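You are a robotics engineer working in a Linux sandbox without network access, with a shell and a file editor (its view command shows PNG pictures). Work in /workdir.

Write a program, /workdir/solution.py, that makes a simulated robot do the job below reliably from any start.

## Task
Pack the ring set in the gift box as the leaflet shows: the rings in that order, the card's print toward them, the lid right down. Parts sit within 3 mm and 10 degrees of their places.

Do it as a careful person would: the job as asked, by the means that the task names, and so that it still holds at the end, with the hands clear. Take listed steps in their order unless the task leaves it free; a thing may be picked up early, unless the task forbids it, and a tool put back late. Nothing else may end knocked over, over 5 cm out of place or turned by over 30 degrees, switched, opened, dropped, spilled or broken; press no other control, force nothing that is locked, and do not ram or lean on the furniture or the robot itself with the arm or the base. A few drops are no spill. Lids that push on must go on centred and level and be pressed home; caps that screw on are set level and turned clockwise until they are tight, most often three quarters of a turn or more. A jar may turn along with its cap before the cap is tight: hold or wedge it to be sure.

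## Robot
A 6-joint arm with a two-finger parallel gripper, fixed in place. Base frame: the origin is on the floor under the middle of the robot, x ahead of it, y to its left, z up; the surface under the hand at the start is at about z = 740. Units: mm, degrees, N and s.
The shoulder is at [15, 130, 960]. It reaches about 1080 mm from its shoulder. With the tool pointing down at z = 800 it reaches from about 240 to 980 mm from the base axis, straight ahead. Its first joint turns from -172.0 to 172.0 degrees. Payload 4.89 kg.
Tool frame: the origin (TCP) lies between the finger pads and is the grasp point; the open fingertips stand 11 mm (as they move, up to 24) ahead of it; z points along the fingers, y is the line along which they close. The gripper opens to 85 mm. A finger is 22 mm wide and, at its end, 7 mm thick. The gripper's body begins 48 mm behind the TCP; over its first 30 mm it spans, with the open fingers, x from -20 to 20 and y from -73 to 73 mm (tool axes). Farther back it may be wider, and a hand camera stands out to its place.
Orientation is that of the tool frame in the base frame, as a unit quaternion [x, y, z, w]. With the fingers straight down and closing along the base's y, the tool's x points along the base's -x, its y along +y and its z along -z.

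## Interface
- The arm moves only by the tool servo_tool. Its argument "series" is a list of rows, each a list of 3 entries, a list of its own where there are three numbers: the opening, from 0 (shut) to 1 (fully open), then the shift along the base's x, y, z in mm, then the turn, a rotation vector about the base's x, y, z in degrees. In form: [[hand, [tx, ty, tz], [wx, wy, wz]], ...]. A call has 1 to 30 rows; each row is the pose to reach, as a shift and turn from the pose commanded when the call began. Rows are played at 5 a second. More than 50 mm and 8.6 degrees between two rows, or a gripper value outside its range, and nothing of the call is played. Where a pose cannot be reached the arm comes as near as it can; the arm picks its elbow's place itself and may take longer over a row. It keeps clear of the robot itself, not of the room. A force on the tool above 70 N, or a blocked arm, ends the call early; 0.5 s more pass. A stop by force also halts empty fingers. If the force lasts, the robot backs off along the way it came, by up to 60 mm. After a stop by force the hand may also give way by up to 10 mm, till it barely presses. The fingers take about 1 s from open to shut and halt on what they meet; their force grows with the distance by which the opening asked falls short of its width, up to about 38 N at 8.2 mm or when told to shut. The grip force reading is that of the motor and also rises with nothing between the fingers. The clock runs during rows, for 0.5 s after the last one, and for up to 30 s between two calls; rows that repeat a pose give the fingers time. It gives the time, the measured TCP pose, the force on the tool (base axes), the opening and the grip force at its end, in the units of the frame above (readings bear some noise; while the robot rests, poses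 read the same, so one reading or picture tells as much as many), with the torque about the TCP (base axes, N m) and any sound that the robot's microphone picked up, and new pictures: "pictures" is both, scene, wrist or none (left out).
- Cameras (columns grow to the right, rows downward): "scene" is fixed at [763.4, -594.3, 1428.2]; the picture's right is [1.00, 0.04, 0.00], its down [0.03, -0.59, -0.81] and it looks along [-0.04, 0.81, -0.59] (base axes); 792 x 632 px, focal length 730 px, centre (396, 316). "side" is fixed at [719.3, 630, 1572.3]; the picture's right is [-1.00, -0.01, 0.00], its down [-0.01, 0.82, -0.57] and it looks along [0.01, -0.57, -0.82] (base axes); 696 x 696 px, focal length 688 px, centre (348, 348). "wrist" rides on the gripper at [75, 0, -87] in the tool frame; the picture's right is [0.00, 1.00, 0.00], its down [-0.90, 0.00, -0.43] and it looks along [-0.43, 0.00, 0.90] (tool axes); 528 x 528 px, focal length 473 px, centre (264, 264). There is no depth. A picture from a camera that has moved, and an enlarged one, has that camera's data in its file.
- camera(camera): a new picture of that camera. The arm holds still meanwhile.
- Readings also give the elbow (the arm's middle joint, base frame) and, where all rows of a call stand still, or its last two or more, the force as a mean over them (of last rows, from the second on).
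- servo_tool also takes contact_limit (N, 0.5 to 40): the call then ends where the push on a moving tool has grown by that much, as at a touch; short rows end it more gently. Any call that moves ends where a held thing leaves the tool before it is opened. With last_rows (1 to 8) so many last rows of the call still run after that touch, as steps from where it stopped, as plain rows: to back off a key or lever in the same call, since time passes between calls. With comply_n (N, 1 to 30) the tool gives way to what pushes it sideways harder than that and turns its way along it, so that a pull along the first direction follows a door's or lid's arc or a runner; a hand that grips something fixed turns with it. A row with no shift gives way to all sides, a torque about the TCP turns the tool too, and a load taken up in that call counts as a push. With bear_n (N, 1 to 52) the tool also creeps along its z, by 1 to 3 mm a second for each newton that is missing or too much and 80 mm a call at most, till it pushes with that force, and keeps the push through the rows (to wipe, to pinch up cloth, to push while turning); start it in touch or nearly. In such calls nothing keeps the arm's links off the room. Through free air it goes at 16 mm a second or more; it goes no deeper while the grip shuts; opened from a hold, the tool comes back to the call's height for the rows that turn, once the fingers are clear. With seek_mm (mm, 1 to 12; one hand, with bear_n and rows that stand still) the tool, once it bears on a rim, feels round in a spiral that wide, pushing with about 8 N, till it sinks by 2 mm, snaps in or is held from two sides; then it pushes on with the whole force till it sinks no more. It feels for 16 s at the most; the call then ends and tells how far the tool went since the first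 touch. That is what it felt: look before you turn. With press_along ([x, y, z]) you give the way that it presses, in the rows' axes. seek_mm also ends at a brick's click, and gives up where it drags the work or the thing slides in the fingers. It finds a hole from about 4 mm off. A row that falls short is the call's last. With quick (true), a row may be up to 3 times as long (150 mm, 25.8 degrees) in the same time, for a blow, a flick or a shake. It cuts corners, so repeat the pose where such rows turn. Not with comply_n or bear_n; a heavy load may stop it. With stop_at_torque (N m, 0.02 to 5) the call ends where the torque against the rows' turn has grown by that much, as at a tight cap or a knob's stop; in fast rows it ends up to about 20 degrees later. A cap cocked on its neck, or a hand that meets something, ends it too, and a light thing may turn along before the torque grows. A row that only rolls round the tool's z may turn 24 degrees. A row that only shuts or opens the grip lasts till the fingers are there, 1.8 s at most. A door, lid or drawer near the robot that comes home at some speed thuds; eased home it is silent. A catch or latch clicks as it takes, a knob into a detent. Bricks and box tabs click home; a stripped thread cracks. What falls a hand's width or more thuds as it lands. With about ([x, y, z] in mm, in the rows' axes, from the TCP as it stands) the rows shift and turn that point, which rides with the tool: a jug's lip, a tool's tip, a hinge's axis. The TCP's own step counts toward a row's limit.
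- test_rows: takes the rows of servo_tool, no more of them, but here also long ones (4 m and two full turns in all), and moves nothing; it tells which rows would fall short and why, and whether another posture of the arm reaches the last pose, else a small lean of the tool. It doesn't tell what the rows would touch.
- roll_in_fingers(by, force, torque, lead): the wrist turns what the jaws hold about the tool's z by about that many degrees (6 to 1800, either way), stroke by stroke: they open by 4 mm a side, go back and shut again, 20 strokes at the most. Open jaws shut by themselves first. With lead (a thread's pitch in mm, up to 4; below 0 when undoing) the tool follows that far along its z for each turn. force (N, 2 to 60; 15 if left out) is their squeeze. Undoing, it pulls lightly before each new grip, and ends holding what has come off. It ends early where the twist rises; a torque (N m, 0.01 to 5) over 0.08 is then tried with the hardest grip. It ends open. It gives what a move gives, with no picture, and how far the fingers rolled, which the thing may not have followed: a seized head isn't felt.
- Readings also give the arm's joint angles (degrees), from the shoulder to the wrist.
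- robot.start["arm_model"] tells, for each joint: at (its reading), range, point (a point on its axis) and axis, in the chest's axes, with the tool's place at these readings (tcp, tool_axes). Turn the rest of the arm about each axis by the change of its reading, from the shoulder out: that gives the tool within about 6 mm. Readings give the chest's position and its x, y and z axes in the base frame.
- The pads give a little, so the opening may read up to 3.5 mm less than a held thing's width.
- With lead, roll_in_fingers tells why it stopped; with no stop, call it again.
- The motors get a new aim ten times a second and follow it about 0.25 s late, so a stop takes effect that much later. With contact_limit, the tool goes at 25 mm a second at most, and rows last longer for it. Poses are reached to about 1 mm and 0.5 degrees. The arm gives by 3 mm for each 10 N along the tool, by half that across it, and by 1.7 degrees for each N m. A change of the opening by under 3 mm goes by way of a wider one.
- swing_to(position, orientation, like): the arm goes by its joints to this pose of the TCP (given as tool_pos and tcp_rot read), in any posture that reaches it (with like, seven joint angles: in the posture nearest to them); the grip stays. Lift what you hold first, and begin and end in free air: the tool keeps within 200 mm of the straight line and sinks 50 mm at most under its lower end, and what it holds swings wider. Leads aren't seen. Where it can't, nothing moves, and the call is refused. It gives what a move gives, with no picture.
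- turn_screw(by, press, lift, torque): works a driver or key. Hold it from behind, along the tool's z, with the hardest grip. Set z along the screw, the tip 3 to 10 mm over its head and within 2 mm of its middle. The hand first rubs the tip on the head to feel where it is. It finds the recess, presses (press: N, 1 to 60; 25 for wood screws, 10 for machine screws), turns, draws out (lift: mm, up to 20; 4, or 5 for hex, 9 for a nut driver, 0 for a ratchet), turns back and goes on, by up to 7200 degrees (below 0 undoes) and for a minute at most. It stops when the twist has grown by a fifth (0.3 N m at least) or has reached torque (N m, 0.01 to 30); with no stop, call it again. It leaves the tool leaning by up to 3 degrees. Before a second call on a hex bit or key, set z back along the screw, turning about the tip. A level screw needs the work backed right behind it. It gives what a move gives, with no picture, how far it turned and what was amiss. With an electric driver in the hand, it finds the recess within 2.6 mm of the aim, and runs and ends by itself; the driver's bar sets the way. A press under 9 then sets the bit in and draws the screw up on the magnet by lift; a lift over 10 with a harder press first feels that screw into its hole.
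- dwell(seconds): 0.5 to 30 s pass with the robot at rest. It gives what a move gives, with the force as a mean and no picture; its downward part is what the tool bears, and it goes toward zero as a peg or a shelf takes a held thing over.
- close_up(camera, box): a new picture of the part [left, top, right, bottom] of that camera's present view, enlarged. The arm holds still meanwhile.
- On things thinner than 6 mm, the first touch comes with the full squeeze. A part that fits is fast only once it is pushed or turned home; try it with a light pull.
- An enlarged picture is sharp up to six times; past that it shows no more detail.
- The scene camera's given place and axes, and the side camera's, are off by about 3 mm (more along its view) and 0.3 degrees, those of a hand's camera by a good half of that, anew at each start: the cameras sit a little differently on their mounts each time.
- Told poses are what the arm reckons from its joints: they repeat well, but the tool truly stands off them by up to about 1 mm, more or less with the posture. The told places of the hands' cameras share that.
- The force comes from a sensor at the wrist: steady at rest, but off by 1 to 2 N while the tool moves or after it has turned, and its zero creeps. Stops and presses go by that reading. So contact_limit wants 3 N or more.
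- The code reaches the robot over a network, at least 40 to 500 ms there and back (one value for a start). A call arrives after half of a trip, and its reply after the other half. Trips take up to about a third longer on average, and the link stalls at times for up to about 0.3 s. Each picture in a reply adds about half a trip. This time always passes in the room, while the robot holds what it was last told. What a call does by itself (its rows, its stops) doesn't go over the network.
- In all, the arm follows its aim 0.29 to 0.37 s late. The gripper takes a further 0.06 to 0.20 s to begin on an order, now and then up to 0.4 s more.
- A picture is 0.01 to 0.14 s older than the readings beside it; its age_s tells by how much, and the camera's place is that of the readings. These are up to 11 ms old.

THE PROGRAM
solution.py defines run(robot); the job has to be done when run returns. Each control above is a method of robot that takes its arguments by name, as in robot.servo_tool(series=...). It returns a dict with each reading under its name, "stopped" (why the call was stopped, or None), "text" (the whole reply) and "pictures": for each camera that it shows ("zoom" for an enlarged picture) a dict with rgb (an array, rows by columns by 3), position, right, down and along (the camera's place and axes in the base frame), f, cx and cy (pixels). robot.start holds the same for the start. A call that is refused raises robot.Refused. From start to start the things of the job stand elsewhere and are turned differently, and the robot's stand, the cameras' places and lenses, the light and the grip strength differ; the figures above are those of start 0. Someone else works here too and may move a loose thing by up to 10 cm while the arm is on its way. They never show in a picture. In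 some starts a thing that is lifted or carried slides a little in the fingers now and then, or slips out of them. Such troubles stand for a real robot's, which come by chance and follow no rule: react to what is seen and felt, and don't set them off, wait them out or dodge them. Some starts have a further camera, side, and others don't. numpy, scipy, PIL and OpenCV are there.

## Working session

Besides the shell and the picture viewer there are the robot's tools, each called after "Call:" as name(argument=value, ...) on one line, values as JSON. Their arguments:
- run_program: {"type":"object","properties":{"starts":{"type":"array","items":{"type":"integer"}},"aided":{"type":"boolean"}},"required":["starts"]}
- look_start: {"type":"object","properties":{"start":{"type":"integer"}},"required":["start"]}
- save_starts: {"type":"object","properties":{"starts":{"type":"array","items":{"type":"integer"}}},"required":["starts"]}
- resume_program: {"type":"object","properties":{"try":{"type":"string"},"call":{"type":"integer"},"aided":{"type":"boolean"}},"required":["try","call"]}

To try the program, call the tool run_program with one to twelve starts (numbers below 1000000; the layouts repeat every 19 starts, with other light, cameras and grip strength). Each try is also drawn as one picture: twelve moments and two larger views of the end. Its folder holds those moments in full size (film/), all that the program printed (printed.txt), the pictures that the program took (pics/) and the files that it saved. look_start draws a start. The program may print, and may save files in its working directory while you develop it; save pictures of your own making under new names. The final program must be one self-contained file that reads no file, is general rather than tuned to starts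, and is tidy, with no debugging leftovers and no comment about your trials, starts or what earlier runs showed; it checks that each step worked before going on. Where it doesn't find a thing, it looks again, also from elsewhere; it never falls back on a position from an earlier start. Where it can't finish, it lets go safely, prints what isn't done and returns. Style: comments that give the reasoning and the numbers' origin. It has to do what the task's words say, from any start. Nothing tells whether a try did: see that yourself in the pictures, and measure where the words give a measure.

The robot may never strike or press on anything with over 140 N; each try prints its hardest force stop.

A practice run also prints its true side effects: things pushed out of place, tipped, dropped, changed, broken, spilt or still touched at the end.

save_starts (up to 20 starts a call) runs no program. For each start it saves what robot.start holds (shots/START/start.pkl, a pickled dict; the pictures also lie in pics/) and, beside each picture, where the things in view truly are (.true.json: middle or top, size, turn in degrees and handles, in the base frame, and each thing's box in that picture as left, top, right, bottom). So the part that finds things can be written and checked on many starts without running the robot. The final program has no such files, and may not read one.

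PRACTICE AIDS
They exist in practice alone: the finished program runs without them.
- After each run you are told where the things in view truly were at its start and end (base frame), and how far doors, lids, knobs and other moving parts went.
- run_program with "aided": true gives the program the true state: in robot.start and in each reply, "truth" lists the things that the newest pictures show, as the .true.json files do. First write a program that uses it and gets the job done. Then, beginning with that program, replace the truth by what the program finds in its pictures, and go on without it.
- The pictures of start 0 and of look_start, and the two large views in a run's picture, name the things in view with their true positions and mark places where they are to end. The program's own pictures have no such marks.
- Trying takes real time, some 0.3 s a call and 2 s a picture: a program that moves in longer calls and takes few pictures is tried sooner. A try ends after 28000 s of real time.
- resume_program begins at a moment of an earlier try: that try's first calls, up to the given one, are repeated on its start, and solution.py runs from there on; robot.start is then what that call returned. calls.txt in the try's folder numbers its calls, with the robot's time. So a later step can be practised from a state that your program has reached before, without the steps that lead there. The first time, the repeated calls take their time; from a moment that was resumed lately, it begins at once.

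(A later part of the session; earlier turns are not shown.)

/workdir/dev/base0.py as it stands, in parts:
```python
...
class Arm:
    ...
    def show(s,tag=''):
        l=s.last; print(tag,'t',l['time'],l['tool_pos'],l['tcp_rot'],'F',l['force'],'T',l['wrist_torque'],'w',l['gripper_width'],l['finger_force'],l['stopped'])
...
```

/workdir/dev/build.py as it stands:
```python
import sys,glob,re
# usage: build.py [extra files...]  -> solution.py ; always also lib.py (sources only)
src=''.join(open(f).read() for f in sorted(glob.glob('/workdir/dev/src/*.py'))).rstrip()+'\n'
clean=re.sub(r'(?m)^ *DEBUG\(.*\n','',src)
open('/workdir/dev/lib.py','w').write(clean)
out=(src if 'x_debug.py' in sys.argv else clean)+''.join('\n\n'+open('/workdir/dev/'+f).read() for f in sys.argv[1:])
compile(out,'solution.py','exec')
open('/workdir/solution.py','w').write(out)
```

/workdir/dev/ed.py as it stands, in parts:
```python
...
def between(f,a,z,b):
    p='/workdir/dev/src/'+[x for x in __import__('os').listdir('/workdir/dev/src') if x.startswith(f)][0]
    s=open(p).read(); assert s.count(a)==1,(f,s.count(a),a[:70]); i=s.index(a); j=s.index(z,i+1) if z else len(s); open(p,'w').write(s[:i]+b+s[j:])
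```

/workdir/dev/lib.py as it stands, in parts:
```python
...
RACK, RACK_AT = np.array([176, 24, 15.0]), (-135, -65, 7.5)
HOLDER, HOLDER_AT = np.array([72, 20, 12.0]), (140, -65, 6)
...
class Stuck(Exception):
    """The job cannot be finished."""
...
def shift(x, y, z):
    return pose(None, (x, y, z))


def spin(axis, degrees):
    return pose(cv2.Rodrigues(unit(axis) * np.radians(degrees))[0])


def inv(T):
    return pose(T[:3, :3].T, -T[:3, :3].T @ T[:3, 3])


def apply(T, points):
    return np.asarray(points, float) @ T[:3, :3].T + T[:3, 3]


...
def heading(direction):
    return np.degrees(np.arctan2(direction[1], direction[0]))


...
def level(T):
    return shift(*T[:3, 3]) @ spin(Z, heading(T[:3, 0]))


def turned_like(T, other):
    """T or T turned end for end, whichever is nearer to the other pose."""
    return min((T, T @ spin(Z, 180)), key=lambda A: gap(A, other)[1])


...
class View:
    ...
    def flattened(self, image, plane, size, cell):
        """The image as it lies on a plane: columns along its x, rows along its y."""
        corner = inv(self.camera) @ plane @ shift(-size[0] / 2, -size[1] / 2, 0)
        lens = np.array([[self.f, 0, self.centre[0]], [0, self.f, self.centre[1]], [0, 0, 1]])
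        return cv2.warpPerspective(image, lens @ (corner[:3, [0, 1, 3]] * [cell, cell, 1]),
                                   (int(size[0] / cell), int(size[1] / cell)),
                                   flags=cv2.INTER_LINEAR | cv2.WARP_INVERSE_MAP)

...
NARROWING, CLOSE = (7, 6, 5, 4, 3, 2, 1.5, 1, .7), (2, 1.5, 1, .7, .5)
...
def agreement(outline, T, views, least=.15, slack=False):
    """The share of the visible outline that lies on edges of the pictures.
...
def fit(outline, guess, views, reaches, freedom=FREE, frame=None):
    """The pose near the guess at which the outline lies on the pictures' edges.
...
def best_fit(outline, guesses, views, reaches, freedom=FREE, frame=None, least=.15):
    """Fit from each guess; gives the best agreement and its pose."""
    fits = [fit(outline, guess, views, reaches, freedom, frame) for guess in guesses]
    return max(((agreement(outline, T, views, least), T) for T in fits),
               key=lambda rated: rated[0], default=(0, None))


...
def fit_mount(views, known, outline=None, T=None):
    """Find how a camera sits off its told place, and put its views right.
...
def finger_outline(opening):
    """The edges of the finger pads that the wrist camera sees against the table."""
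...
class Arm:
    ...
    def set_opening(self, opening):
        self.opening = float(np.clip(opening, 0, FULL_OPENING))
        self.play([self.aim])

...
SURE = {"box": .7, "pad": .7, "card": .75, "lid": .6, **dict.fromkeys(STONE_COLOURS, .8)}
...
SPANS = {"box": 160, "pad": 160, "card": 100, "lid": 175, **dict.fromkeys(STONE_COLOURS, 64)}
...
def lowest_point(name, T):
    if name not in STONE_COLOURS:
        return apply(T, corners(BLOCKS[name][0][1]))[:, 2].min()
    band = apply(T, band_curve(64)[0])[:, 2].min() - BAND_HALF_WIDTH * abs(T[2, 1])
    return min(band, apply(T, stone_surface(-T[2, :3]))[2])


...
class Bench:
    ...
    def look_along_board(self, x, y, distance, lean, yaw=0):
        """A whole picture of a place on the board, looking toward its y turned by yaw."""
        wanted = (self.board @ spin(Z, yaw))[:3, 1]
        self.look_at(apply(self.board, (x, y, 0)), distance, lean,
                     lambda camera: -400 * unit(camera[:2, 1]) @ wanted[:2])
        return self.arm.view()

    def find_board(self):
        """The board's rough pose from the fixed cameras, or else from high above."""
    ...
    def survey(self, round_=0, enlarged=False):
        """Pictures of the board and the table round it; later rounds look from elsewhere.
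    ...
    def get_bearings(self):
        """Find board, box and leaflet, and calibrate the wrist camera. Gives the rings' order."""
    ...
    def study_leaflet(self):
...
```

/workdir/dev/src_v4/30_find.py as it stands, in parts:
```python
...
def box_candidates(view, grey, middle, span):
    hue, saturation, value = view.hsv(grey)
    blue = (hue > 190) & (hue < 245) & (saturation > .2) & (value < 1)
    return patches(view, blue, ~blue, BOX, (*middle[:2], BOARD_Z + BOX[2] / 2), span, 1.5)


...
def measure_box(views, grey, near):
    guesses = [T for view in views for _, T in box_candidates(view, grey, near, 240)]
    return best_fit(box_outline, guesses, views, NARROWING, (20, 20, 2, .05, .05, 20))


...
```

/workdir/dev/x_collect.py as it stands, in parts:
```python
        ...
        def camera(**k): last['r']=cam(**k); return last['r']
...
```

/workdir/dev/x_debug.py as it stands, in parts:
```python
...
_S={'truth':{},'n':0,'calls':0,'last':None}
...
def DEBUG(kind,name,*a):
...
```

```bash
cd /workdir/dev; cat ed.py; cat > e_tmp.py <<'E'
from ed import *
between('50','    def get_bearings(self):','    def study_leaflet(self):','''    def get_bearings(self):
        """Find board, leaflet and box, and calibrate the wrist camera. Gives the rings' order."""
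        self.find_board()
        view = self.look_along_board(0, 0, 390, 5)
        self.grey = np.median(view.flattened(view.rgb, self.board, (300, 160), 3), (0, 1))
        self.grey *= min(1, 255 / 1.4 / self.grey.max())  # white stands out even where it clips
        order = self.study_leaflet()
        others = (self.look_along_board(0, 0, 390, 15, yaw) for yaw in (0, 60, -60))
        if not any(map(self.calibrate, itertools.chain([view], others))):
            raise Stuck("the gift box is not to be seen")
        if not any(map(self.measure_board, range(4))):
            raise Stuck("the board's edges are not to be seen")
        return order

    def calibrate(self, overview):
        """Measure the box and the wrist camera's mount together. Tells whether they fit.

        The fingers show where the camera sits; the box, seen from three sides, how it points.
        """
        arm, views, fingers = self.arm, [], []
        near = box_candidates(overview, self.grey, self.board[:3, 3], 500)[0][1][:3, 3]
        x, y, _ = apply(inv(self.board), near)
        for yaw in (90, 0, -90):
            views.append(self.look_along_board(x, y, 210, 25.5, yaw))
            fingers.append((views[-1], finger_outline(arm.width), arm.aim))
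            views.append(arm.view("wrist", near, SPANS["box"]))
        arm.set_opening(40)
        views.append(arm.view())
        fingers.append((views[-1], finger_outline(arm.width), arm.aim))
        fit_mount(views, fingers)
        _, box = measure_box(views[1::2], self.grey, near)
        error, box = fit_mount(views, fingers, box_outline, box)
        DEBUG("calibrated", "box", [agreement(box_outline, box, [view]) for view in views])
        # Each picture has to agree: the box may have been moved between them.
        if (agreement(box_outline, box, views) < SURE["box"]
                or any(agreement(box_outline, box, [view]) < .4 for view in views)):
            return False
        arm.mount_error["wrist"] = error
        self.things["box"] = turned_like(level(box), self.board)
        return True

    def measure_board(self, round_):
        """Fit the board, which gives rack and card holder too. Tells whether its edges show."""
        self.survey(round_)
        self.board[2, 3] = lowest_point("box", self.things["box"])
        guesses = [self.board @ shift(x, y, 0) for x in range(-24, 25, 8) for y in (-8, 0, 8)]
        rating, board = best_fit(board_outline, guesses, self.overview, (12, 10) + NARROWING,
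                                 (30, 30, .01, .001, .001, 5))
        DEBUG("board", rating, board[:3, 3], heading(board[:3, 0]))
        if rating < .4:
            return False
        self.board = level(board)
        self.things.update(rack=self.board @ shift(*RACK_AT), holder=self.board @ shift(*HOLDER_AT))
        return True

''')
E
python3 e_tmp.py; grep -n "def study_leaflet" src/50*; cat src/30_find.py
```

```text
def sub(f,a,b,n=1):
    p='/workdir/dev/'+(f if f.startswith('x_') else 'src/'+[x for x in __import__('os').listdir('/workdir/dev/src') if x.startswith(f)][0])
    s=open(p).read(); assert s.count(a)==n,(f,s.count(a),a[:70]); open(p,'w').write(s.replace(a,b))
def between(f,a,z,b):
    p='/workdir/dev/src/'+[x for x in __import__('os').listdir('/workdir/dev/src') if x.startswith(f)][0]
    s=open(p).read(); assert s.count(a)==1,(f,s.count(a),a[:70]); i=s.index(a); j=s.index(z,i+1) if z else len(s); open(p,'w').write(s[:i]+b+s[j:])
195:    def study_leaflet(self):
# -------------------------------------------------------------------- finding things
def is_wood(hue, saturation):
    return (hue > 22) & (hue < 62) & (saturation > .27)


def is_dull(hue, saturation):
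    return (saturation < .36) & ~((hue > 190) & (saturation > .25))


def rectangles(view, image, rate, middle, span, cell, count=1, yaws=range(0, 180, 3)):
    """Level poses at the height of middle where rate(flattened image) peaks, best first."""
    peaks = []
    for yaw in yaws:
        plane = shift(*middle) @ spin(Z, yaw)
        rating = rate(view.flattened(image, plane, (span, span), cell))
        for _ in range(count):
            _, value, _, at = cv2.minMaxLoc(rating)
            peaks.append((value, plane @ shift(*(np.array(at) * cell - span / 2), 0)))
            cv2.circle(rating, at, int(8 / cell), -9, -1)
    return distinct(peaks, count, 8, 10)


def distinct(rated, count, distance, angle):
    """The best of the (rating, pose) pairs, leaving out those close to a better one."""
    kept = []
    for value, T in sorted(rated, key=lambda pair: -pair[0]):
        gaps = (gap(turned_like(T, other), other) for _, other in kept)
        if all(d > distance or a > angle for d, a in gaps):
            kept.append((value, T))
        if len(kept) == count:
            break
    return kept


def patches(view, inside, around, size, middle, span, cell, count=1):
    """Rectangles of that size filled by one mask and framed by another; rated 0 to 1."""
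    inner = np.round(np.array(size[:2]) / cell).astype(int)
    outer = inner + 2 * int(size[1] / 6 / cell)
    share = inner.prod() / outer.prod()

    def rate(flat):
        within, wider = cv2.blur(flat, tuple(inner)), cv2.blur(flat, tuple(outer))
        return within[..., 0] * (wider[..., 1] - share * within[..., 1]) / (1 - share)
    return rectangles(view, np.float32(np.dstack([inside, around])), rate, middle, span, cell, count)


def board_candidates(view):
    """A grey rectangle on the wooden table, anywhere in the arm's reach."""
    hue, saturation, value = view.hsv(128)
    wood = is_wood(hue, saturation)
    return patches(view, ~wood & (value > .2), wood & (value > .9), BOARD,
                   (650, 0, BOARD_Z), 1500, 5)


def lying_blocks(search, size, middle):
    """Rated poses of a block that lies flat or on its long side, from a search for its top."""
    rated = []
    for turn, (length, width, height) in ((pose(), size), (spin(X, 90), size[[0, 2, 1]])):
        for rating, top in search((length, width), (*middle[:2], BOARD_Z + height - 2)):
            rated.append((rating, top @ shift(0, 0, -height / 2) @ turn))
    return rated


# Each of these gives rated rough poses of a part within span mm round a place.
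def box_candidates(view, grey, middle, span):
    hue, saturation, value = view.hsv(grey)
    blue = (hue > 190) & (hue < 245) & (saturation > .2) & (value < 1)
    return patches(view, blue, ~blue, BOX, (*middle[:2], BOARD_Z + BOX[2] / 2), span, 1.5)


def pad_candidates(view, grey, middle, span):
    _, saturation, value = view.hsv(grey)
    white = (saturation < .16) & (value > 1.35)
    return lying_blocks(lambda size, at: patches(view, white, ~white, size, at, span, 1.5, 2),
                        PAD, middle)


def frames(view, inside, size, middle, span):
    """Rectangles of that size, filled by a mask, that show an edge along all four sides.

    Edges are averaged along their length to lift them out of the grain, and count the
    same however strong, so that faint ones are not outdone by those of other things.
    """
    length, width = (int(side) for side in size[:2])

    def sides(flat, along, across):
        slope = cv2.blur(cv2.Sobel(flat, cv2.CV_32F, 0, 1, ksize=1), (15, 1))
        slope = slope - cv2.blur(slope, (1, 9))  # soft shadows drop out
        slope = cv2.sqrt(cv2.transform(slope * slope, np.ones((1, 3))))
        slope = cv2.dilate(slope ** 2 / (slope ** 2 + .7), np.ones((5, 1)))
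        slope = cv2.blur(slope, (along, 1))
        return np.roll(slope, across // 2, 0) * np.roll(slope, -(across // 2), 0)

    def rate(flat):
        lab = np.ascontiguousarray(flat[..., :3])
        edges = sides(lab, length, width) * sides(cv2.transpose(lab), width, length).T
        return np.maximum(edges, 0) ** .25 * cv2.blur(flat[..., 3], (length, width))
    return rectangles(view, np.dstack([view.lab, np.float32(inside)]), rate, middle, span, 1.0, 3)


def lid_candidates(view, grey, middle, span):
    """The clear lid dulls what lies behind it: nothing in it is dark or of a full colour."""
    hue, saturation, value = view.hsv(grey)
    dull = is_dull(hue, saturation) & (value > .75)
    return lying_blocks(lambda size, at: frames(view, dull, size, at, span), LID, middle)


def card_candidates(view, grey, middle, span):
    """A card that has fallen flat: cream on one side and brown on the other."""
    hue, saturation, _ = view.hsv(grey)
    warm = (hue > 15) & (hue < 65) & (saturation > .06)
    faces = frames(view, warm, CARD[::2], (*middle[:2], BOARD_Z - 4), span)
    return [(rating, face @ spin(X, 90)) for rating, face in faces]


def tipped(T, size):
    """A level block's pose, and the same tipped about its top, as over the board's edge."""
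    top = shift(0, 0, np.abs(T[2, :3]) @ size / 2) @ level(T)
    return [T] + [top @ spin(axis, 11) @ inv(top) @ T for axis in (X, -X, Y, -Y)]


def straight_edges(view):
    """The two ends, in pixels, of each of the picture's longest straight edges."""
    detector = cv2.createLineSegmentDetector(cv2.LSD_REFINE_STD, .7, .7, .6)
    found = [detector.detect(np.uint8(np.clip(2.5 * channel + offset, 0, 255)))[0]
             for channel, offset in zip(cv2.split(view.lab), (0, 128, 70))]
    ends = np.concatenate([np.zeros((0, 1, 4))] + [f for f in found if f is not None])
    ends = ends.reshape(-1, 2, 2)
    return ends[np.argsort(-np.linalg.norm(ends[:, 1] - ends[:, 0], axis=1))[:250]]


def edges_in_space(views, edges):
    """The two ends of each line in space on which edges of two pictures overlap."""
    lines = [np.zeros((0, 2, 3))]
    for (view, own), (other, theirs) in itertools.permutations(zip(views, edges), 2):
        rays, fan = view.rays(own), other.rays(theirs)
        planes = unit(np.cross(fan[:, 0], fan[:, 1]))
        far = (planes @ (other.eye - view.eye))[:, None] / (np.inner(rays, planes) + 1e-9).swapaxes(1, 2)
        ends = view.eye + rays[:, None] * far[..., None]
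        # Where those ends fall along the other picture's edge, from 0 to 1.
        way = fan[:, 1:] - fan[:, :1]
        share = ((unit(ends - other.eye) - fan[:, :1]) * way).sum(3) / (way * way).sum(2)
        overlap = np.ptp(np.clip(share, 0, 1), 2) / np.maximum(np.ptp(share, 2), 1)
        crosswise = np.abs(unit(np.cross(rays[:, 0], rays[:, 1])) @ planes.T) < .995
        on_table = (np.abs(ends[..., 2] - TABLE_Z - 55) < 58).all(2)
        lines.append(ends[(overlap > .6) & crosswise & on_table])
    return np.concatenate(lines)


def tumbled_blocks(views, size, floors):
    """Poses of a block at any tilt, for a part that has fallen against or onto others.

    The block is hinged on each edge that two pictures show and that belongs to nothing
    known, and is swung round it till its other edges lie on edges too.
    """
    edges = [straight_edges(view) for view in views]
    lines = edges_in_space(views, edges)
    lines = lines[np.unique(np.round(lines / 3), axis=0, return_index=True)[1]]
    lines = lines[clearance(lines, views[-1].blocks).max(1) > 2]
    start, end = np.r_[lines, lines[:, ::-1]].transpose(1, 0, 2)
    hinges = np.tile(pose(), (len(start), 1, 1))
    x, y = unit(end - start), unit(np.cross(Z, end - start))
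    hinges[:, :3] = np.stack([x, y, np.cross(x, y), start], 2)
    poses, pieces = [], []
    for axes in (np.roll(np.eye(3), -k, 0) for k in range(3)):
        length, width, height = axes @ size
        fitting = hinges[np.abs(np.linalg.norm(end - start, axis=1) / length - .85) < .22]
        for angle, side in itertools.product(range(0, 360, 6), (1, -1)[:1 + (min(size) > 3)]):
            poses.append(fitting @ spin(X, angle) @ pose(axes, (length / 2, side * width / 2, height / 2)))
        for a, b in itertools.product((-.5, .5), repeat=2) if length > 3 else ():
            ends = np.array([(-.5, a, b), (.5, a, b)]) @ axes * size
            pieces.append(line(*ends, Z, max(size) / 5))
    poses = np.concatenate(poses)
    points = corners(size) @ poses[:, :3, :3].swapaxes(1, 2) + poses[:, None, :3, 3]
    poses = poses[clearance(points, floors).min(1) > -4]
    points, along, _ = joined(*pieces)
    points = points @ poses[:, :3, :3].swapaxes(1, 2) + poses[:, None, :3, 3]
    along = along @ poses[:, :3, :3].swapaxes(1, 2)

    hits, shown = np.zeros((2, len(poses)))
    for view, ends in zip(views, edges):
        drawn = np.zeros((18, *view.size[::-1]), np.uint8)  # a layer for each 10 degrees
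        thickness = int(size[0] / 20 * view.f / view.depth(view.at_height(view.centre, BOARD_Z)))
        for (a, b), turn in itertools.product(ends, (-5, 5)):
            layer = drawn[int((heading(b - a) + turn) // 10) % 18]
            cv2.line(layer, np.int32(a + .5), np.int32(b + .5), 1, max(2, thickness))
        pixels, inside = view.project(points), view.shows(points)
        layers = np.int32(heading((view.project(points + along) - pixels).T).T // 10) % 18
        columns, rows = np.int32((pixels + .5) * inside[..., None]).transpose(2, 0, 1)
        hits += (drawn[layers, rows, columns] * inside).mean(1)
        shown += inside.mean(1)
    rating = hits / (shown + .5)
    rated = [(rating[k], poses[k]) for k in np.argsort(-rating)[:600]]
    return [T for _, T in distinct(rated, 8, 6, 180)]


def colour_blobs(hsv, colour, paler=1.0):
    """(area in pixels, middle) of each blob of a stone's colour, and the mask of them."""
    low, high, saturation, value = STONE_COLOURS[colour]
    mask = np.uint8((hsv[0] > low) & (hsv[0] < high) & (hsv[1] > saturation * paler)
                    & (hsv[2] > value))
    mask = cv2.morphologyEx(mask, cv2.MORPH_OPEN, np.ones((3, 3)))
    _, _, stats, middles = cv2.connectedComponentsWithStats(mask)
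    return list(zip(stats[1:, cv2.CC_STAT_AREA], middles[1:])), mask


def stone_sightings(view, grey, colour):
    """(area in mm2, pixel) of each thing that may be that stone, largest first."""
    blobs, sightings = sorted(colour_blobs(view.hsv(grey), colour)[0], key=lambda b: -b[0]), []
    while blobs:
        scale = view.f / view.depth(view.at_height(blobs[0][1], BOARD_Z + 10))
        # Glints and the band cut a stone into pieces; gather those within its length.
        near = [np.linalg.norm(middle - blobs[0][1]) < 14 * scale for _, middle in blobs]
        areas, middles = zip(*itertools.compress(blobs, near))
        blobs = [blob for blob, taken in zip(blobs, near) if not taken]
        if 6 < sum(areas) / scale ** 2 < 300:
            sightings.append((sum(areas) / scale ** 2, np.average(middles, 0, areas)))
    return sightings


def ring_turns():
    """Orientations about 12 degrees apart; a ring looks the same turned half round."""
    k = np.arange(300) + .5
    angles = [(2.39996 * i, np.arccos(1 - i / 150), roll)  # a golden-angle spiral
              for i in k for roll in np.radians(np.arange(0, 180, 12))]
    return Rotation.from_euler("ZYZ", angles).as_matrix()


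def ring_guesses(views, grey, colour, stone):
    """Poses of a ring round its stone at which the band lies along lines in the pictures."""
    turns = ring_turns()
    points, normals = band_curve(28)
    free = points[:, 2] < 8
    points = (points[free] * .96 - Z * (STONE_Z + .7)) @ turns.transpose(0, 2, 1) + stone
    along = np.cross(normals[free], Y) @ turns.transpose(0, 2, 1)
    rating = np.zeros(len(turns))
    for view in views:
        dx, dy = (cv2.Sobel(view.lab, cv2.CV_32F, *order, scale=.25) for order in ((1, 0), (0, 1)))
        tensor = np.dstack([(dy * dy).sum(2), (dx * dx).sum(2), -2 * (dx * dy).sum(2)])
        tensor /= tensor[..., :2].sum(2, keepdims=True) + 16  # all clear lines count alike
        tensor = cv2.GaussianBlur(tensor, (0, 0), view.f / view.depth(stone))
        on_stone = np.float32(colour_blobs(view.hsv(grey), colour)[1])
        pixels = view.project(points)
        tx, ty = unit(view.project(points + along) - pixels).transpose(2, 0, 1)
        a, b, c, covered = cv2.split(cv2.remap(np.dstack([tensor, on_stone]), np.float32(pixels),
                                               None, cv2.INTER_LINEAR))
        lines = np.sqrt(np.maximum(a * tx * tx + b * ty * ty + c * tx * ty, 0))
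        rating += np.where(covered > .5, .4, np.minimum(lines, .55)).mean(1)
    rated = [(rating[k], pose(turns[k], stone) @ shift(0, 0, -STONE_Z - .7))
             for k in np.argsort(-rating)[:200]]
    return [T for _, T in distinct(rated, 6, 99, 18)]


def find_leaflet(view, grey, board):
    """The pose of the leaflet's sheet, from its foot: paper with bare wood in front."""
    hue, saturation, value = view.hsv(grey)
    masks = np.dstack([(saturation < .2) & (value > .9), is_wood(hue, saturation)])
    cell, strip = 2, 6

    def rate(flat):
        flat = cv2.blur(flat, (LEAFLET[0] // cell, strip))
        return np.roll(flat[..., 0], -strip // 2, 0) * np.roll(flat[..., 1], strip // 2 + 1, 0)
    value, foot = rectangles(view, np.float32(masks), rate, apply(board, (0, 330, -BOARD[2])),
                             760, cell, 1, heading(board[:3, 0]) + np.arange(-40, 40, 1.5))[0]
    return foot @ spin(X, LEAFLET_SLOPE) @ shift(0, LEAFLET[1] / 2, 0) if value > .4 else None


def read_leaflet(view, grey, leaflet):
    """The stones from left to right with the card behind them, as drawn from above.

    That drawing is the one with four large ovals in a level, evenly spaced row.
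    """
    sheet = view.flattened(np.float32(view.rgb / grey), leaflet, (520, 300), .5)
    hsv = cv2.split(cv2.cvtColor(cv2.GaussianBlur(sheet, (0, 0), 1.5), cv2.COLOR_RGB2HSV))
    ovals = [(*middle, area, colour) for colour in STONE_COLOURS
             for area, middle in colour_blobs(hsv, colour, .7)[0] if 300 < area < 4000]
    rows = []
    for row in itertools.combinations(sorted(ovals), 4):
        x, y, areas, colours = zip(*row)
        pitch = np.mean(np.diff(x))
        if len(set(colours)) == 4 and max(np.ptp(y), np.ptp(np.diff(x))) < .25 * pitch:
            rows.append((min(areas), colours, np.mean(x), np.mean(y), pitch))
    if not rows:
        return None
    _, colours, x, y, pitch = max(rows)
    # The beige pad reaches farther on the card's side of the row.
    beige = (hsv[0] > 25) & (hsv[0] < 70) & (hsv[1] > .12)
    below, above = (cv2.getRectSubPix(np.float32(beige), (int(3 * pitch), int(.35 * pitch)),
                                      (x, y + side * pitch)).mean() for side in (-1, 1))
    return list(colours if above > below - .3 else colours[::-1])


BLOCK_HOPS = [shift(*way * axis) for way in (-5, 5) for axis in (X, Y, Z)]


def polished(outline, guesses, views, reaches, hops, least=.15):
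    """The best fit; as it may have caught on a neighbouring edge, it is tried with hops."""
    rating, T = best_fit(outline, guesses, views, reaches, least=least)
    while T is not None:
        other = best_fit(outline, [T @ hop for hop in hops], views, reaches[-5:], least=least)
        if other[0] < rating + .02:
            break
        rating, T = other
    return rating, T


# Each measure_ function gives (agreement, pose) of a part near a place, from close views.
def measure_block(search, size, outline, views, grey, near):
    rated = [pair for view in views for pair in search(view, grey, near, 2.1 * size[0])]
    guesses = [guess for _, T in distinct(rated, 5, 3, 4) for guess in tipped(T, size)]
    return polished(outline, guesses, views, NARROWING, BLOCK_HOPS, .6)


def measure_box(views, grey, near):
    guesses = [T for view in views for _, T in box_candidates(view, grey, near, 240)]
    return best_fit(box_outline, guesses, views, NARROWING, (20, 20, 2, .05, .05, 20))


def by_its_slots(views, body):
    """Of the four ways in which the pad fills that body, the one that its slots show."""
    ways = []
    for T in (body, *(body @ spin(axis, 180) for axis in (X, Y, Z))):
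        # A face that no picture shows may have the slots; one seen blank has not.
        shown = any(len(slots_outline(apply(inv(T), view.eye))[0]) for view in views)
        ways.append((agreement(slots_outline, T, views, slack=True) if shown else .4, T))
    return fit(pad_outline, max(ways, key=lambda way: way[0])[1], views, NARROWING[6:])


def is_pale(size, views, grey, T):
    """Whether a block looks like pad or lid: the box has nearly their size, but is dark blue."""
    points, pale = apply(T, block_skin((pose(), size - 8), 4)), []
    for view in views:
        seen = points[view.shows(points) & ~hidden(points, view.eye, view.blocks)]
        columns, rows = np.int32(view.project(seen)).T
        pale.extend(is_dull(*view.hsv(grey)[:2])[rows, columns])
    return sum(pale) > .75 * len(pale)


def card_side(views, grey, card):
    """Masks of ink, of cream paper and of brown on the card's -y side; None if none shows it."""
    facing = [(unit(card[:3, 3] - view.eye) @ card[:3, 1], view) for view in views
              if view.shows(apply(card, corners((46, 0, 24)))).all()]
    squareness, view = max(facing, key=lambda pair: pair[0], default=(0, None))
    if squareness < .2:
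        return None
    hue, saturation, light = (view.flattened(image, card @ spin(X, 90), (46, 24), .2)
                              for image in (*view.hsv(grey)[:2], view.lab[..., 0]))
    ink = light < .7 * cv2.dilate(light, np.ones((1, 15)))
    return ink, saturation < .25, (hue > 22) & (hue < 36) & (saturation > .3) & (saturation < .6)


def is_card(views, grey, card):
    """Edges of other things may frame a card's size by chance; its colours tell it from those."""
    sides = [card_side(views, grey, T) for T in (card, card @ spin(Z, 180))]
    shares = [max(brown.mean(), cream.mean() * (ink.mean() > .015))
              for ink, cream, brown in filter(None, sides)]
    return min(shares, default=0) > .55


def by_its_print(views, grey, card):
    """The card's pose, turned so that the cream side is toward -y and the bold line on top."""
    ways = []
    for T in (card, card @ spin(Z, 180)):
        side = card_side(views, grey, T)
        if side is None:  # a side that no picture shows may be the cream one; a brown one is not
            ways.append((.4, T))
        else:
            lower, upper = (half.mean() for half in np.split(side[0], 2))
            ways.append((side[1].mean(), T if upper >= lower else T @ spin(Y, 180)))
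    return max(ways, key=lambda way: way[0])[1]


def stone_place(views, grey, colour, near):
    """Where the lines of sight to a stone cross, or None."""
    eyes, rays = [], []
    for view in views:
        for _, pixel in stone_sightings(view, grey, colour):
            if np.linalg.norm(view.at_height(pixel, near[2]) - near) < 45:
                eyes.append(view.eye)
                rays.append(view.rays(pixel))
                break
    if len(eyes) < 2:
        return None
    place, miss = crossing(eyes, rays)
    return place if miss < 4 else None


def measure_ring(views, grey, near, colour):
    stone = stone_place(views, grey, colour, near)
    guesses = [] if stone is None else ring_guesses(views, grey, colour, stone)
    hops = [shift(0, 0, STONE_Z) @ spin(axis, way) @ shift(0, 0, -STONE_Z)
            for way in (-12, -6, 6, 12) for axis in (X, Y, Z)]
    return polished(ring_outline, guesses, views, (3, 2.5) + CLOSE, hops)
```

```bash
cd /workdir/dev; cat src/20_vision.py
```

```text
# -------------------------------------------------------------------------- pictures
class View:
    """A picture, the pose of its camera, and the blocks known to stand in the way."""

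    def __init__(self, picture, mount_error):
        axes = np.stack([picture[k] for k in ("right", "down", "along")], 1)
        self.told = pose(Rotation.from_matrix(axes).as_matrix(), picture["position"])
        self.camera = self.told @ mount_error
        self.f = picture["f"]
        self.centre = np.array([picture["cx"], picture["cy"]]) - .5
        self.rgb = np.asarray(picture["rgb"], np.uint8)
        self.size = np.array(self.rgb.shape[1::-1])
        self.blocks = []
        # Colour counts for more than brightness, since shadows change only the latter.
        lab = cv2.cvtColor(np.float32(self.rgb) / 255, cv2.COLOR_RGB2Lab)
        self.lab = cv2.GaussianBlur(lab * np.float32([1, 1.5, 1.5]), (0, 0), .7)

    @property
    def eye(self):
        return self.camera[:3, 3]

    def depth(self, points):
        return np.maximum((points - self.eye) @ self.camera[:3, 2], 1)

    def project(self, points):
        sideways = (points - self.eye) @ self.camera[:3, :2]
        return self.centre + self.f * sideways / self.depth(points)[..., None]

    def shows(self, points, margin=3):
        pixels = self.project(points)
        return ((pixels > margin) & (pixels < self.size - 1 - margin)).all(-1)

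    def rays(self, pixels):
        sideways = (np.asarray(pixels, float) - self.centre) / self.f
        return unit(sideways @ self.camera[:3, :2].T + self.camera[:3, 2])

    def at_height(self, pixels, z):
        rays = self.rays(pixels)
        return self.eye + rays * (z - self.eye[2]) / np.minimum(rays[..., 2:], -1e-3)

    def flattened(self, image, plane, size, cell):
        """The image as it lies on a plane: columns along its x, rows along its y."""
        corner = inv(self.camera) @ plane @ shift(-size[0] / 2, -size[1] / 2, 0)
        lens = np.array([[self.f, 0, self.centre[0]], [0, self.f, self.centre[1]], [0, 0, 1]])
        return cv2.warpPerspective(image, lens @ (corner[:3, [0, 1, 3]] * [cell, cell, 1]),
                                   (int(size[0] / cell), int(size[1] / cell)),
                                   flags=cv2.INTER_LINEAR | cv2.WARP_INVERSE_MAP)

    def hsv(self, grey):
        """Hue, saturation and brightness, on a scale where the colour grey is white 1."""
        smooth = cv2.GaussianBlur(np.float32(self.rgb / grey), (0, 0), .8)
        return cv2.split(cv2.cvtColor(smooth, cv2.COLOR_RGB2HSV))


def crossing(eyes, rays):
    """The point nearest to all the rays, and its largest distance from one of them."""
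    across = [np.eye(3) - np.outer(r, r) for r in rays]
    point = np.linalg.lstsq(sum(across), sum(a @ e for a, e in zip(across, eyes)), rcond=None)[0]
    return point, max(np.linalg.norm(a @ (point - e)) for a, e in zip(across, eyes))


# -------------------------------------------------------------------------- outlines
# An outline is a function of the eye's place in a part's frame. It gives points on the
# part's edges, the edges' directions, and directions to the side that looks plain.
def joined(*pieces):
    return tuple(np.concatenate(column) for column in zip(*pieces))


def line(start, end, outward, spacing=4.0):
    start, end = np.asarray(start, float), np.asarray(end, float)
    count = max(2, int(np.linalg.norm(end - start) / spacing))
    along = np.linspace(0, 1, count + 2)[1:-1, None]
    return (start + along * (end - start), np.tile(unit(end - start), (count, 1)),
            np.tile(unit(outward), (count, 1)))


def block_outline(size, rounding=0.0, spacing=4.0):
    """The silhouette of a block whose edges are rounded by that radius."""
    half = np.asarray(size) / 2

    def outline(eye):
        lines = []
        for k, a, b in itertools.product(range(3), (-1, 1), (-1, 1)):
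            along, first, second = np.roll(np.eye(3), -k, 0) * [[1], [a], [b]]
            middle = (first + second) * (half - rounding)
            sight = unit(eye - middle)
            if (sight @ first > 0) != (sight @ second > 0):
                outward = unit(first * abs(sight @ second) + second * abs(sight @ first))
                middle = middle + outward * rounding
                lines.append(line(middle - along * half, middle + along * half, outward, spacing))
        return joined(*lines)
    return outline


def slot_rim(x, y, size):
    middle, a, b = np.array([x, y, PAD[2] / 2]), X * size[0] / 2, Y * size[1] / 2
    return joined(*(line(middle + out - along, middle + out + along, out)
                    for out, along in ((a, b), (-a, b), (b, a), (-b, a))))


PAD_SLOTS = joined(slot_rim(0, CARD_SLOT_Y, CARD_SLOT),
                   *(slot_rim((k - 1.5) * RING_PITCH, RING_SLOT_Y, RING_SLOT) for k in range(4)))
box_outline = block_outline(BOX, 1.2)
pad_body_outline = block_outline(PAD, .3)
holder_outline = block_outline(HOLDER, 0.0, 2.0)
lid_outline = block_outline(LID, 1.0, 3.0)
card_outline = block_outline(CARD, 0.0, 1.5)


def slots_outline(eye):
    """The slots' rims, if the pad's top is seen at more than 10 degrees."""
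    in_sight = unit(eye - Z * PAD[2] / 2)[2] > .17
    return tuple(column[:len(column) * in_sight] for column in PAD_SLOTS)


def pad_outline(eye):
    return joined(pad_body_outline(eye), slots_outline(eye))


def board_outline(eye):
    """The board is wood on wood; its grey mat, the rack and the holder show far better."""
    pieces = []
    for size, at in ((MAT, np.zeros(3)), (RACK, RACK_AT), (HOLDER, HOLDER_AT)):
        points, along, outward = block_outline(size, 0, 6)(eye - at)
        pieces.append((points + at, along, outward))
    return joined(*pieces)


def band_curve(count):
    """Points round the outside of a ring's band, with their normals."""
    angle = (np.arange(count) + .5) * 2 * np.pi / count
    circle = np.stack([np.cos(angle), 0 * angle, np.sin(angle)], 1)
    points = BAND * circle / np.linalg.norm(circle, BAND_POWER, axis=1, keepdims=True)
    # The wire is wound as a helix that advances 0.9 mm a turn.
    points[:, 1] = -.9 * np.arctan2(circle[:, 0], -circle[:, 2]) / (2 * np.pi)
    return points, unit(np.sign(circle) * np.abs(circle) ** (BAND_POWER - 1))


def stone_surface(normals):
    """The points of the stone at which it has these normals."""
    dual = STONE_POWER / (STONE_POWER - 1)
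    scaled = np.abs(normals * STONE)
    scaled /= np.linalg.norm(scaled, dual, axis=-1, keepdims=True)
    return STONE * np.sign(normals) * scaled ** (dual - 1) + Z * STONE_Z


def ring_outline(eye):
    """The band's outer and inner silhouette and the stone's, where they stand free."""
    points, normals = band_curve(64)
    along = np.cross(normals, Y)
    rim = np.outer(np.sign(((eye - points) * normals).sum(1)) * np.sign(eye[1]), Y)
    sight = unit(eye - Z * STONE_Z)
    across = unit(np.cross(sight, [.3, .5, .1]))
    around = unit(points[::2, ::2]) @ np.stack([across, np.cross(sight, across)])
    points, along, outward = joined(
        (points - rim * BAND_HALF_WIDTH, along, normals - rim),
        (points + rim * BAND_HALF_WIDTH - normals * BAND_WIRE, along, rim - normals),
        (stone_surface(around), np.cross(around, sight), around))
    # Follow the line of sight just outside each point; drop those where it meets the ring.
    sights = unit(eye - points)
    aside = unit(np.cross(sights, along))
    aside *= np.sign((aside * outward).sum(1))[:, None]
    trail = (points + .6 * aside)[:, None] + sights[:, None] * np.arange(-24, 24, .7)[:, None]
    x, y, z = np.float32(trail).transpose(2, 0, 1)
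    radius = (np.abs(x) ** BAND_POWER + np.abs(z) ** BAND_POWER) ** (1 / BAND_POWER)
    in_band = (np.abs(y) < BAND_HALF_WIDTH) & (radius < BAND) & (radius > BAND - BAND_WIRE)
    in_setting = ((x / 8.8) ** 2 + (y / 6.6) ** 2 < 1) & (np.abs(z - 11.4) < 1.3)
    in_stone = (np.abs(np.float32((trail - Z * STONE_Z) / STONE)) ** STONE_POWER).sum(2) < 1
    free = ~(in_band | in_setting | in_stone).any(1)
    return points[free], along[free], outward[free]


# ------------------------------------------------------------------ fitting outlines
FREE = (20, 20, 20, 20, 20, 20)
# How far edges are looked for, step by step, from a rough guess and from a close one.
NARROWING, CLOSE = (7, 6, 5, 4, 3, 2, 1.5, 1, .7), (2, 1.5, 1, .7, .5)


def find_edges(view, outline, T, reach):
    """Look across an outline, up to reach mm to each side, for edges in the picture.

    Gives the outline's visible points, the directions across it, how far along them
    the edge lies, and how clearly it shows (0 to 1). An edge counts as clear when the
    picture is plain just outside it, which tells a silhouette from grooves and glints.
    """
    points, along, outward = outline(apply(inv(T), view.eye))
    points, along, outward = apply(T, points), along @ T[:3, :3].T, outward @ T[:3, :3].T
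    across = np.cross(unit(view.eye - points), along)
    seen = (view.shows(points, 6) & (np.linalg.norm(across, axis=1) > .25)
            & ~hidden(points, view.eye, view.blocks))
    if not seen.any():
        return np.zeros((0, 3)), np.zeros((0, 3)), np.zeros(0), np.zeros(0)
    points, along, outward, across = points[seen], along[seen], outward[seen], unit(across[seen])
    across *= np.sign((across * outward).sum(1))[:, None]
    pixels = view.project(points)
    tangent = unit(view.project(points + .1 * along) - pixels)
    normal = tangent[:, ::-1] * [1, -1]
    scale = 10 * ((view.project(points + .1 * across) - pixels) * normal).sum(1)
    normal, scale = normal * np.sign(scale)[:, None], np.abs(scale)

    half = int(max(2, reach * np.median(scale)))
    plain = int(np.clip(.9 * np.median(scale), 3, 8))
    steps = np.arange(-half - 2, half + plain + 6.0)
    grid = pixels[:, None] + normal[:, None] * steps[:, None]
    profile = np.mean([cv2.remap(view.lab, np.float32(grid + k * tangent[:, None]), None,
                                 cv2.INTER_LINEAR, borderMode=cv2.BORDER_REPLICATE)
                       for k in np.linspace(-4.5, 4.5, 7)], 0)
    slope = np.linalg.norm(profile[:, 2:] - profile[:, :-2], axis=2)
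    n = 2 * half + 1
    before, here, after = slope[:, :n], slope[:, 1:n + 1], slope[:, 2:n + 2]
    outside = np.max([slope[:, k:k + n] for k in range(5, 5 + plain)], 0)
    # 0.7 is about twice the slope that the cameras' grain gives on a plain surface.
    clear = here / (here + 2 * outside + .7) * (here >= before) * (here >= after)
    best = np.arange(len(points)), (clear * np.exp(-.2 * (steps[2:n + 2] / half) ** 2)).argmax(1)
    a, b, c = before[best], here[best], after[best]
    found = best[1] - half + np.clip(.5 * (a - c) / (a - 2 * b + c - 1e-6), -.5, .5)
    return points, across, found / scale, np.clip((clear[best] - .35) / .25, 0, 1)


def tolerance(view, T):
    """How far an edge may lie off a right fit: the arm's repeatability, or most of a pixel."""
    return max(.25, .7 * view.depth(T[:3, 3]) / view.f)


def agreement(outline, T, views, least=.15, slack=False):
    """The share of the visible outline that lies on edges of the pictures.

    If less than the share `least` of it is visible, the lack counts against it. With
    slack it may shift in each picture by the 1 mm that the arm's postures differ.
    """
    shares, whole = [], 0
    for view in views:
        seen = fit(outline, T, [view], (1, .7), (.3, .3, .3, .01, .01, .01)) if slack else T
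        limit = 1.6 * tolerance(view, seen)
        _, _, off, clear = find_edges(view, outline, seen, limit)
        shares.extend(clear * np.exp(-.5 * (off / limit) ** 2))
        whole += len(outline(apply(inv(seen), view.eye))[0])
    return sum(shares) / max(len(shares), least * whole, 1)


def edge_equations(view, outline, T, reach):
    """Weighted linear equations for a step of the part and for one of the camera."""
    points, across, off, clear = find_edges(view, outline, T, reach)
    spread = max(tolerance(view, T), reach / 3)
    weight = np.sqrt(clear) / (1 + (off / (1.5 * spread)) ** 2) / (2 * spread)
    part = np.c_[across, np.radians(np.cross(points - T[:3, 3], across))]
    axes = view.camera[:3, :3]
    camera = -np.c_[across @ axes, np.radians(np.cross(points - view.eye, across)) @ axes]
    return part * weight[:, None], camera * weight[:, None], off * weight


def fit(outline, guess, views, reaches, freedom=FREE, frame=None):
    """The pose near the guess at which the outline lies on the pictures' edges.

    The search narrows through reaches. freedom says how far the guess may be off, along
    and about the axes of frame (or its own), and holds what the pictures do not tell.
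    """
    T, frame = guess, guess if frame is None else frame
    lever = np.eye(6)
    lever[:3, 3:] = np.radians(np.cross(np.eye(3), (frame - guess)[:3, 3])).T
    hold = np.kron(np.eye(2), frame[:3, :3].T) @ lever / np.array(freedom)[:, None]
    for reach in reaches:
        A, _, b = joined(*(edge_equations(view, outline, T, reach) for view in views))
        step = np.linalg.lstsq(np.r_[A, hold], np.r_[b, hold @ step_between(T, guess)], rcond=None)
        T = nudged(T, step[0])
    return T


def best_fit(outline, guesses, views, reaches, freedom=FREE, frame=None, least=.15):
    """Fit from each guess; gives the best agreement and its pose."""
    fits = [fit(outline, guess, views, reaches, freedom, frame) for guess in guesses]
    return max(((agreement(outline, T, views, least), T) for T in fits),
               key=lambda rated: rated[0], default=(0, None))


def refit(outline, T, view, freedom):
    """Fit a thing of known pose to one picture; if need be, from 1 mm to each side too."""
    rating, seen = best_fit(outline, [T], [view], CLOSE, freedom)
    if rating > .7:
        return rating, seen
    guesses = [shift(x, y, 0) @ T for x, y in itertools.product((0, 1, -1), repeat=2)]
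    return best_fit(outline, guesses, [view], CLOSE, freedom)


def fit_mount(views, known, outline=None, T=None):
    """Find how a camera sits off its told place, and put its views right.

    known lists (view, outline, pose) of things whose pose is certain. A further thing,
    seen in all the views, may be given with a rough pose that is fitted along.
    """
    error = inv(views[0].told) @ views[0].camera
    # The mounts are told to be off by about 3 mm and 0.3 degrees.
    hold = np.diag(1 / np.array([20] * 6 + [3, 3, 5, .3, .3, .3]))
    for reach in (6, 5, 4, 3, 2, 1.5, 1, .7, .7):
        rows = [edge_equations(view, outline, T, reach) for view in views if outline]
        for sighting in known:
            part, camera, off = edge_equations(*sighting, reach)
            rows.append((0 * part, camera, off))
        part, camera, off = joined(*rows)
        back = hold @ np.r_[np.zeros(6), step_between(error, pose())]
        step = np.linalg.lstsq(np.r_[np.c_[part, camera], hold], np.r_[off, back], rcond=None)[0]
        error = error @ nudged(pose(), step[6:])
        T = nudged(T, step[:6]) if outline else None
        for view in views:
            view.camera = view.told @ error
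    return error, T
```

```bash
cd /workdir/dev; cat > x_resume.py <<'E'
def measure_box(views,grey,near):
    t=_S['truth']['blue gift box']; return 1, shift(*t['centre'])@spin(Z,t['yaw'])
def box_candidates(view,grey,middle,span): return [measure_box(0,0,0)]
E
python3 build.py x_debug.py x_resume.py
```

```text
(no output)
```

Call:
resume_program(try="031_start1108", call=476, aided=true)

```text
start 1108: the program ran to its end; ended at 1848 s after 320 calls; force stops 0; side effects: none; picture: runs/038_start1108/film.png
truly, at the start (base frame, mm): ring pad middle [741.0, 18.0, 763.0], turned 33.0 degrees; green stone ring middle [664.0, 193.0, 766.0], turned 0.0 degrees; orange stone ring middle [592.0, 230.0, 751.0], turned 26.0 degrees; purple stone ring middle [711.0, 134.0, 766.0], turned 53.0 degrees; teal stone ring middle [576.0, 134.0, 744.0], turned -49.0 degrees; care card middle [856.0, -63.0, 771.0], turned -45.0 degrees; clear lid middle [970.0, 78.0, 768.0], turned 54.0 degrees
truly, at the end (base frame, mm): ring pad middle [831.0, 109.0, 767.0], turned -46.0 degrees; green stone ring middle [799.0, 131.0, 781.0], turned -46.0 degrees; orange stone ring middle [817.0, 113.0, 781.0], turned 135.0 degrees; purple stone ring middle [834.0, 95.0, 781.0], turned 134.0 degrees; teal stone ring middle [852.0, 77.0, 781.0], turned -46.0 degrees; care card middle [843.0, 121.0, 783.0], turned -46.0 degrees; clear lid middle [831.0, 109.0, 786.0], turned 134.0 degrees; blue gift box middle [831.0, 110.0, 760.0], turned -46.0 degrees; ring packing board middle [803.0, 82.0, 754.0], turned -45.0 degrees; pink stone ring middle [662.0, 132.0, 772.0], turned -45.0 degrees; ring set leaflet middle [1045.0, 277.0, 873.0], turned -51.0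 degrees
The lid is in its place.
```

Call:
resume_program(try="027_start76", call=958, aided=true)

```text
start 76: the program ran to its end; ended at 3153 s after 542 calls; force stops 0; side effects: none; picture: runs/039_start76/film.png
truly, at the start (base frame, mm): ring pad middle [663.0, 325.0, 763.0], turned -81.0 degrees; green stone ring middle [673.0, 59.0, 753.0], turned -134.0 degrees; orange stone ring middle [587.0, 220.0, 750.0], turned -40.0 degrees; purple stone ring middle [720.0, 178.0, 766.0], turned -86.0 degrees; teal stone ring middle [610.0, 149.0, 744.0], turned -40.0 degrees; care card middle [856.0, 8.0, 771.0], turned -45.0 degrees; clear lid middle [1015.0, -16.0, 768.0], turned 11.0 degrees; pink stone ring middle [662.0, 202.0, 772.0], turned -45.0 degrees
truly, at the end (base frame, mm): ring pad middle [831.0, 180.0, 767.0], turned -45.0 degrees; green stone ring middle [799.0, 202.0, 781.0], turned 135.0 degrees; orange stone ring middle [817.0, 184.0, 781.0], turned -45.0 degrees; purple stone ring middle [835.0, 166.0, 781.0], turned -45.0 degrees; teal stone ring middle [853.0, 148.0, 781.0], turned -45.0 degrees; care card middle [856.0, 8.0, 765.0], turned -135.0 degrees; clear lid middle [962.0, 153.0, 769.0], turned 94.0 degrees; ring packing board middle [803.0, 153.0, 754.0], turned -45.0 degrees; blue gift box middle [831.0, 180.0, 760.0], turned -46.0 degrees; ring set leaflet middle [988.0, 403.0, 873.0], turned -45.0 degrees
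Giving up: the card could not be put in its place. Not packed: lid.
```

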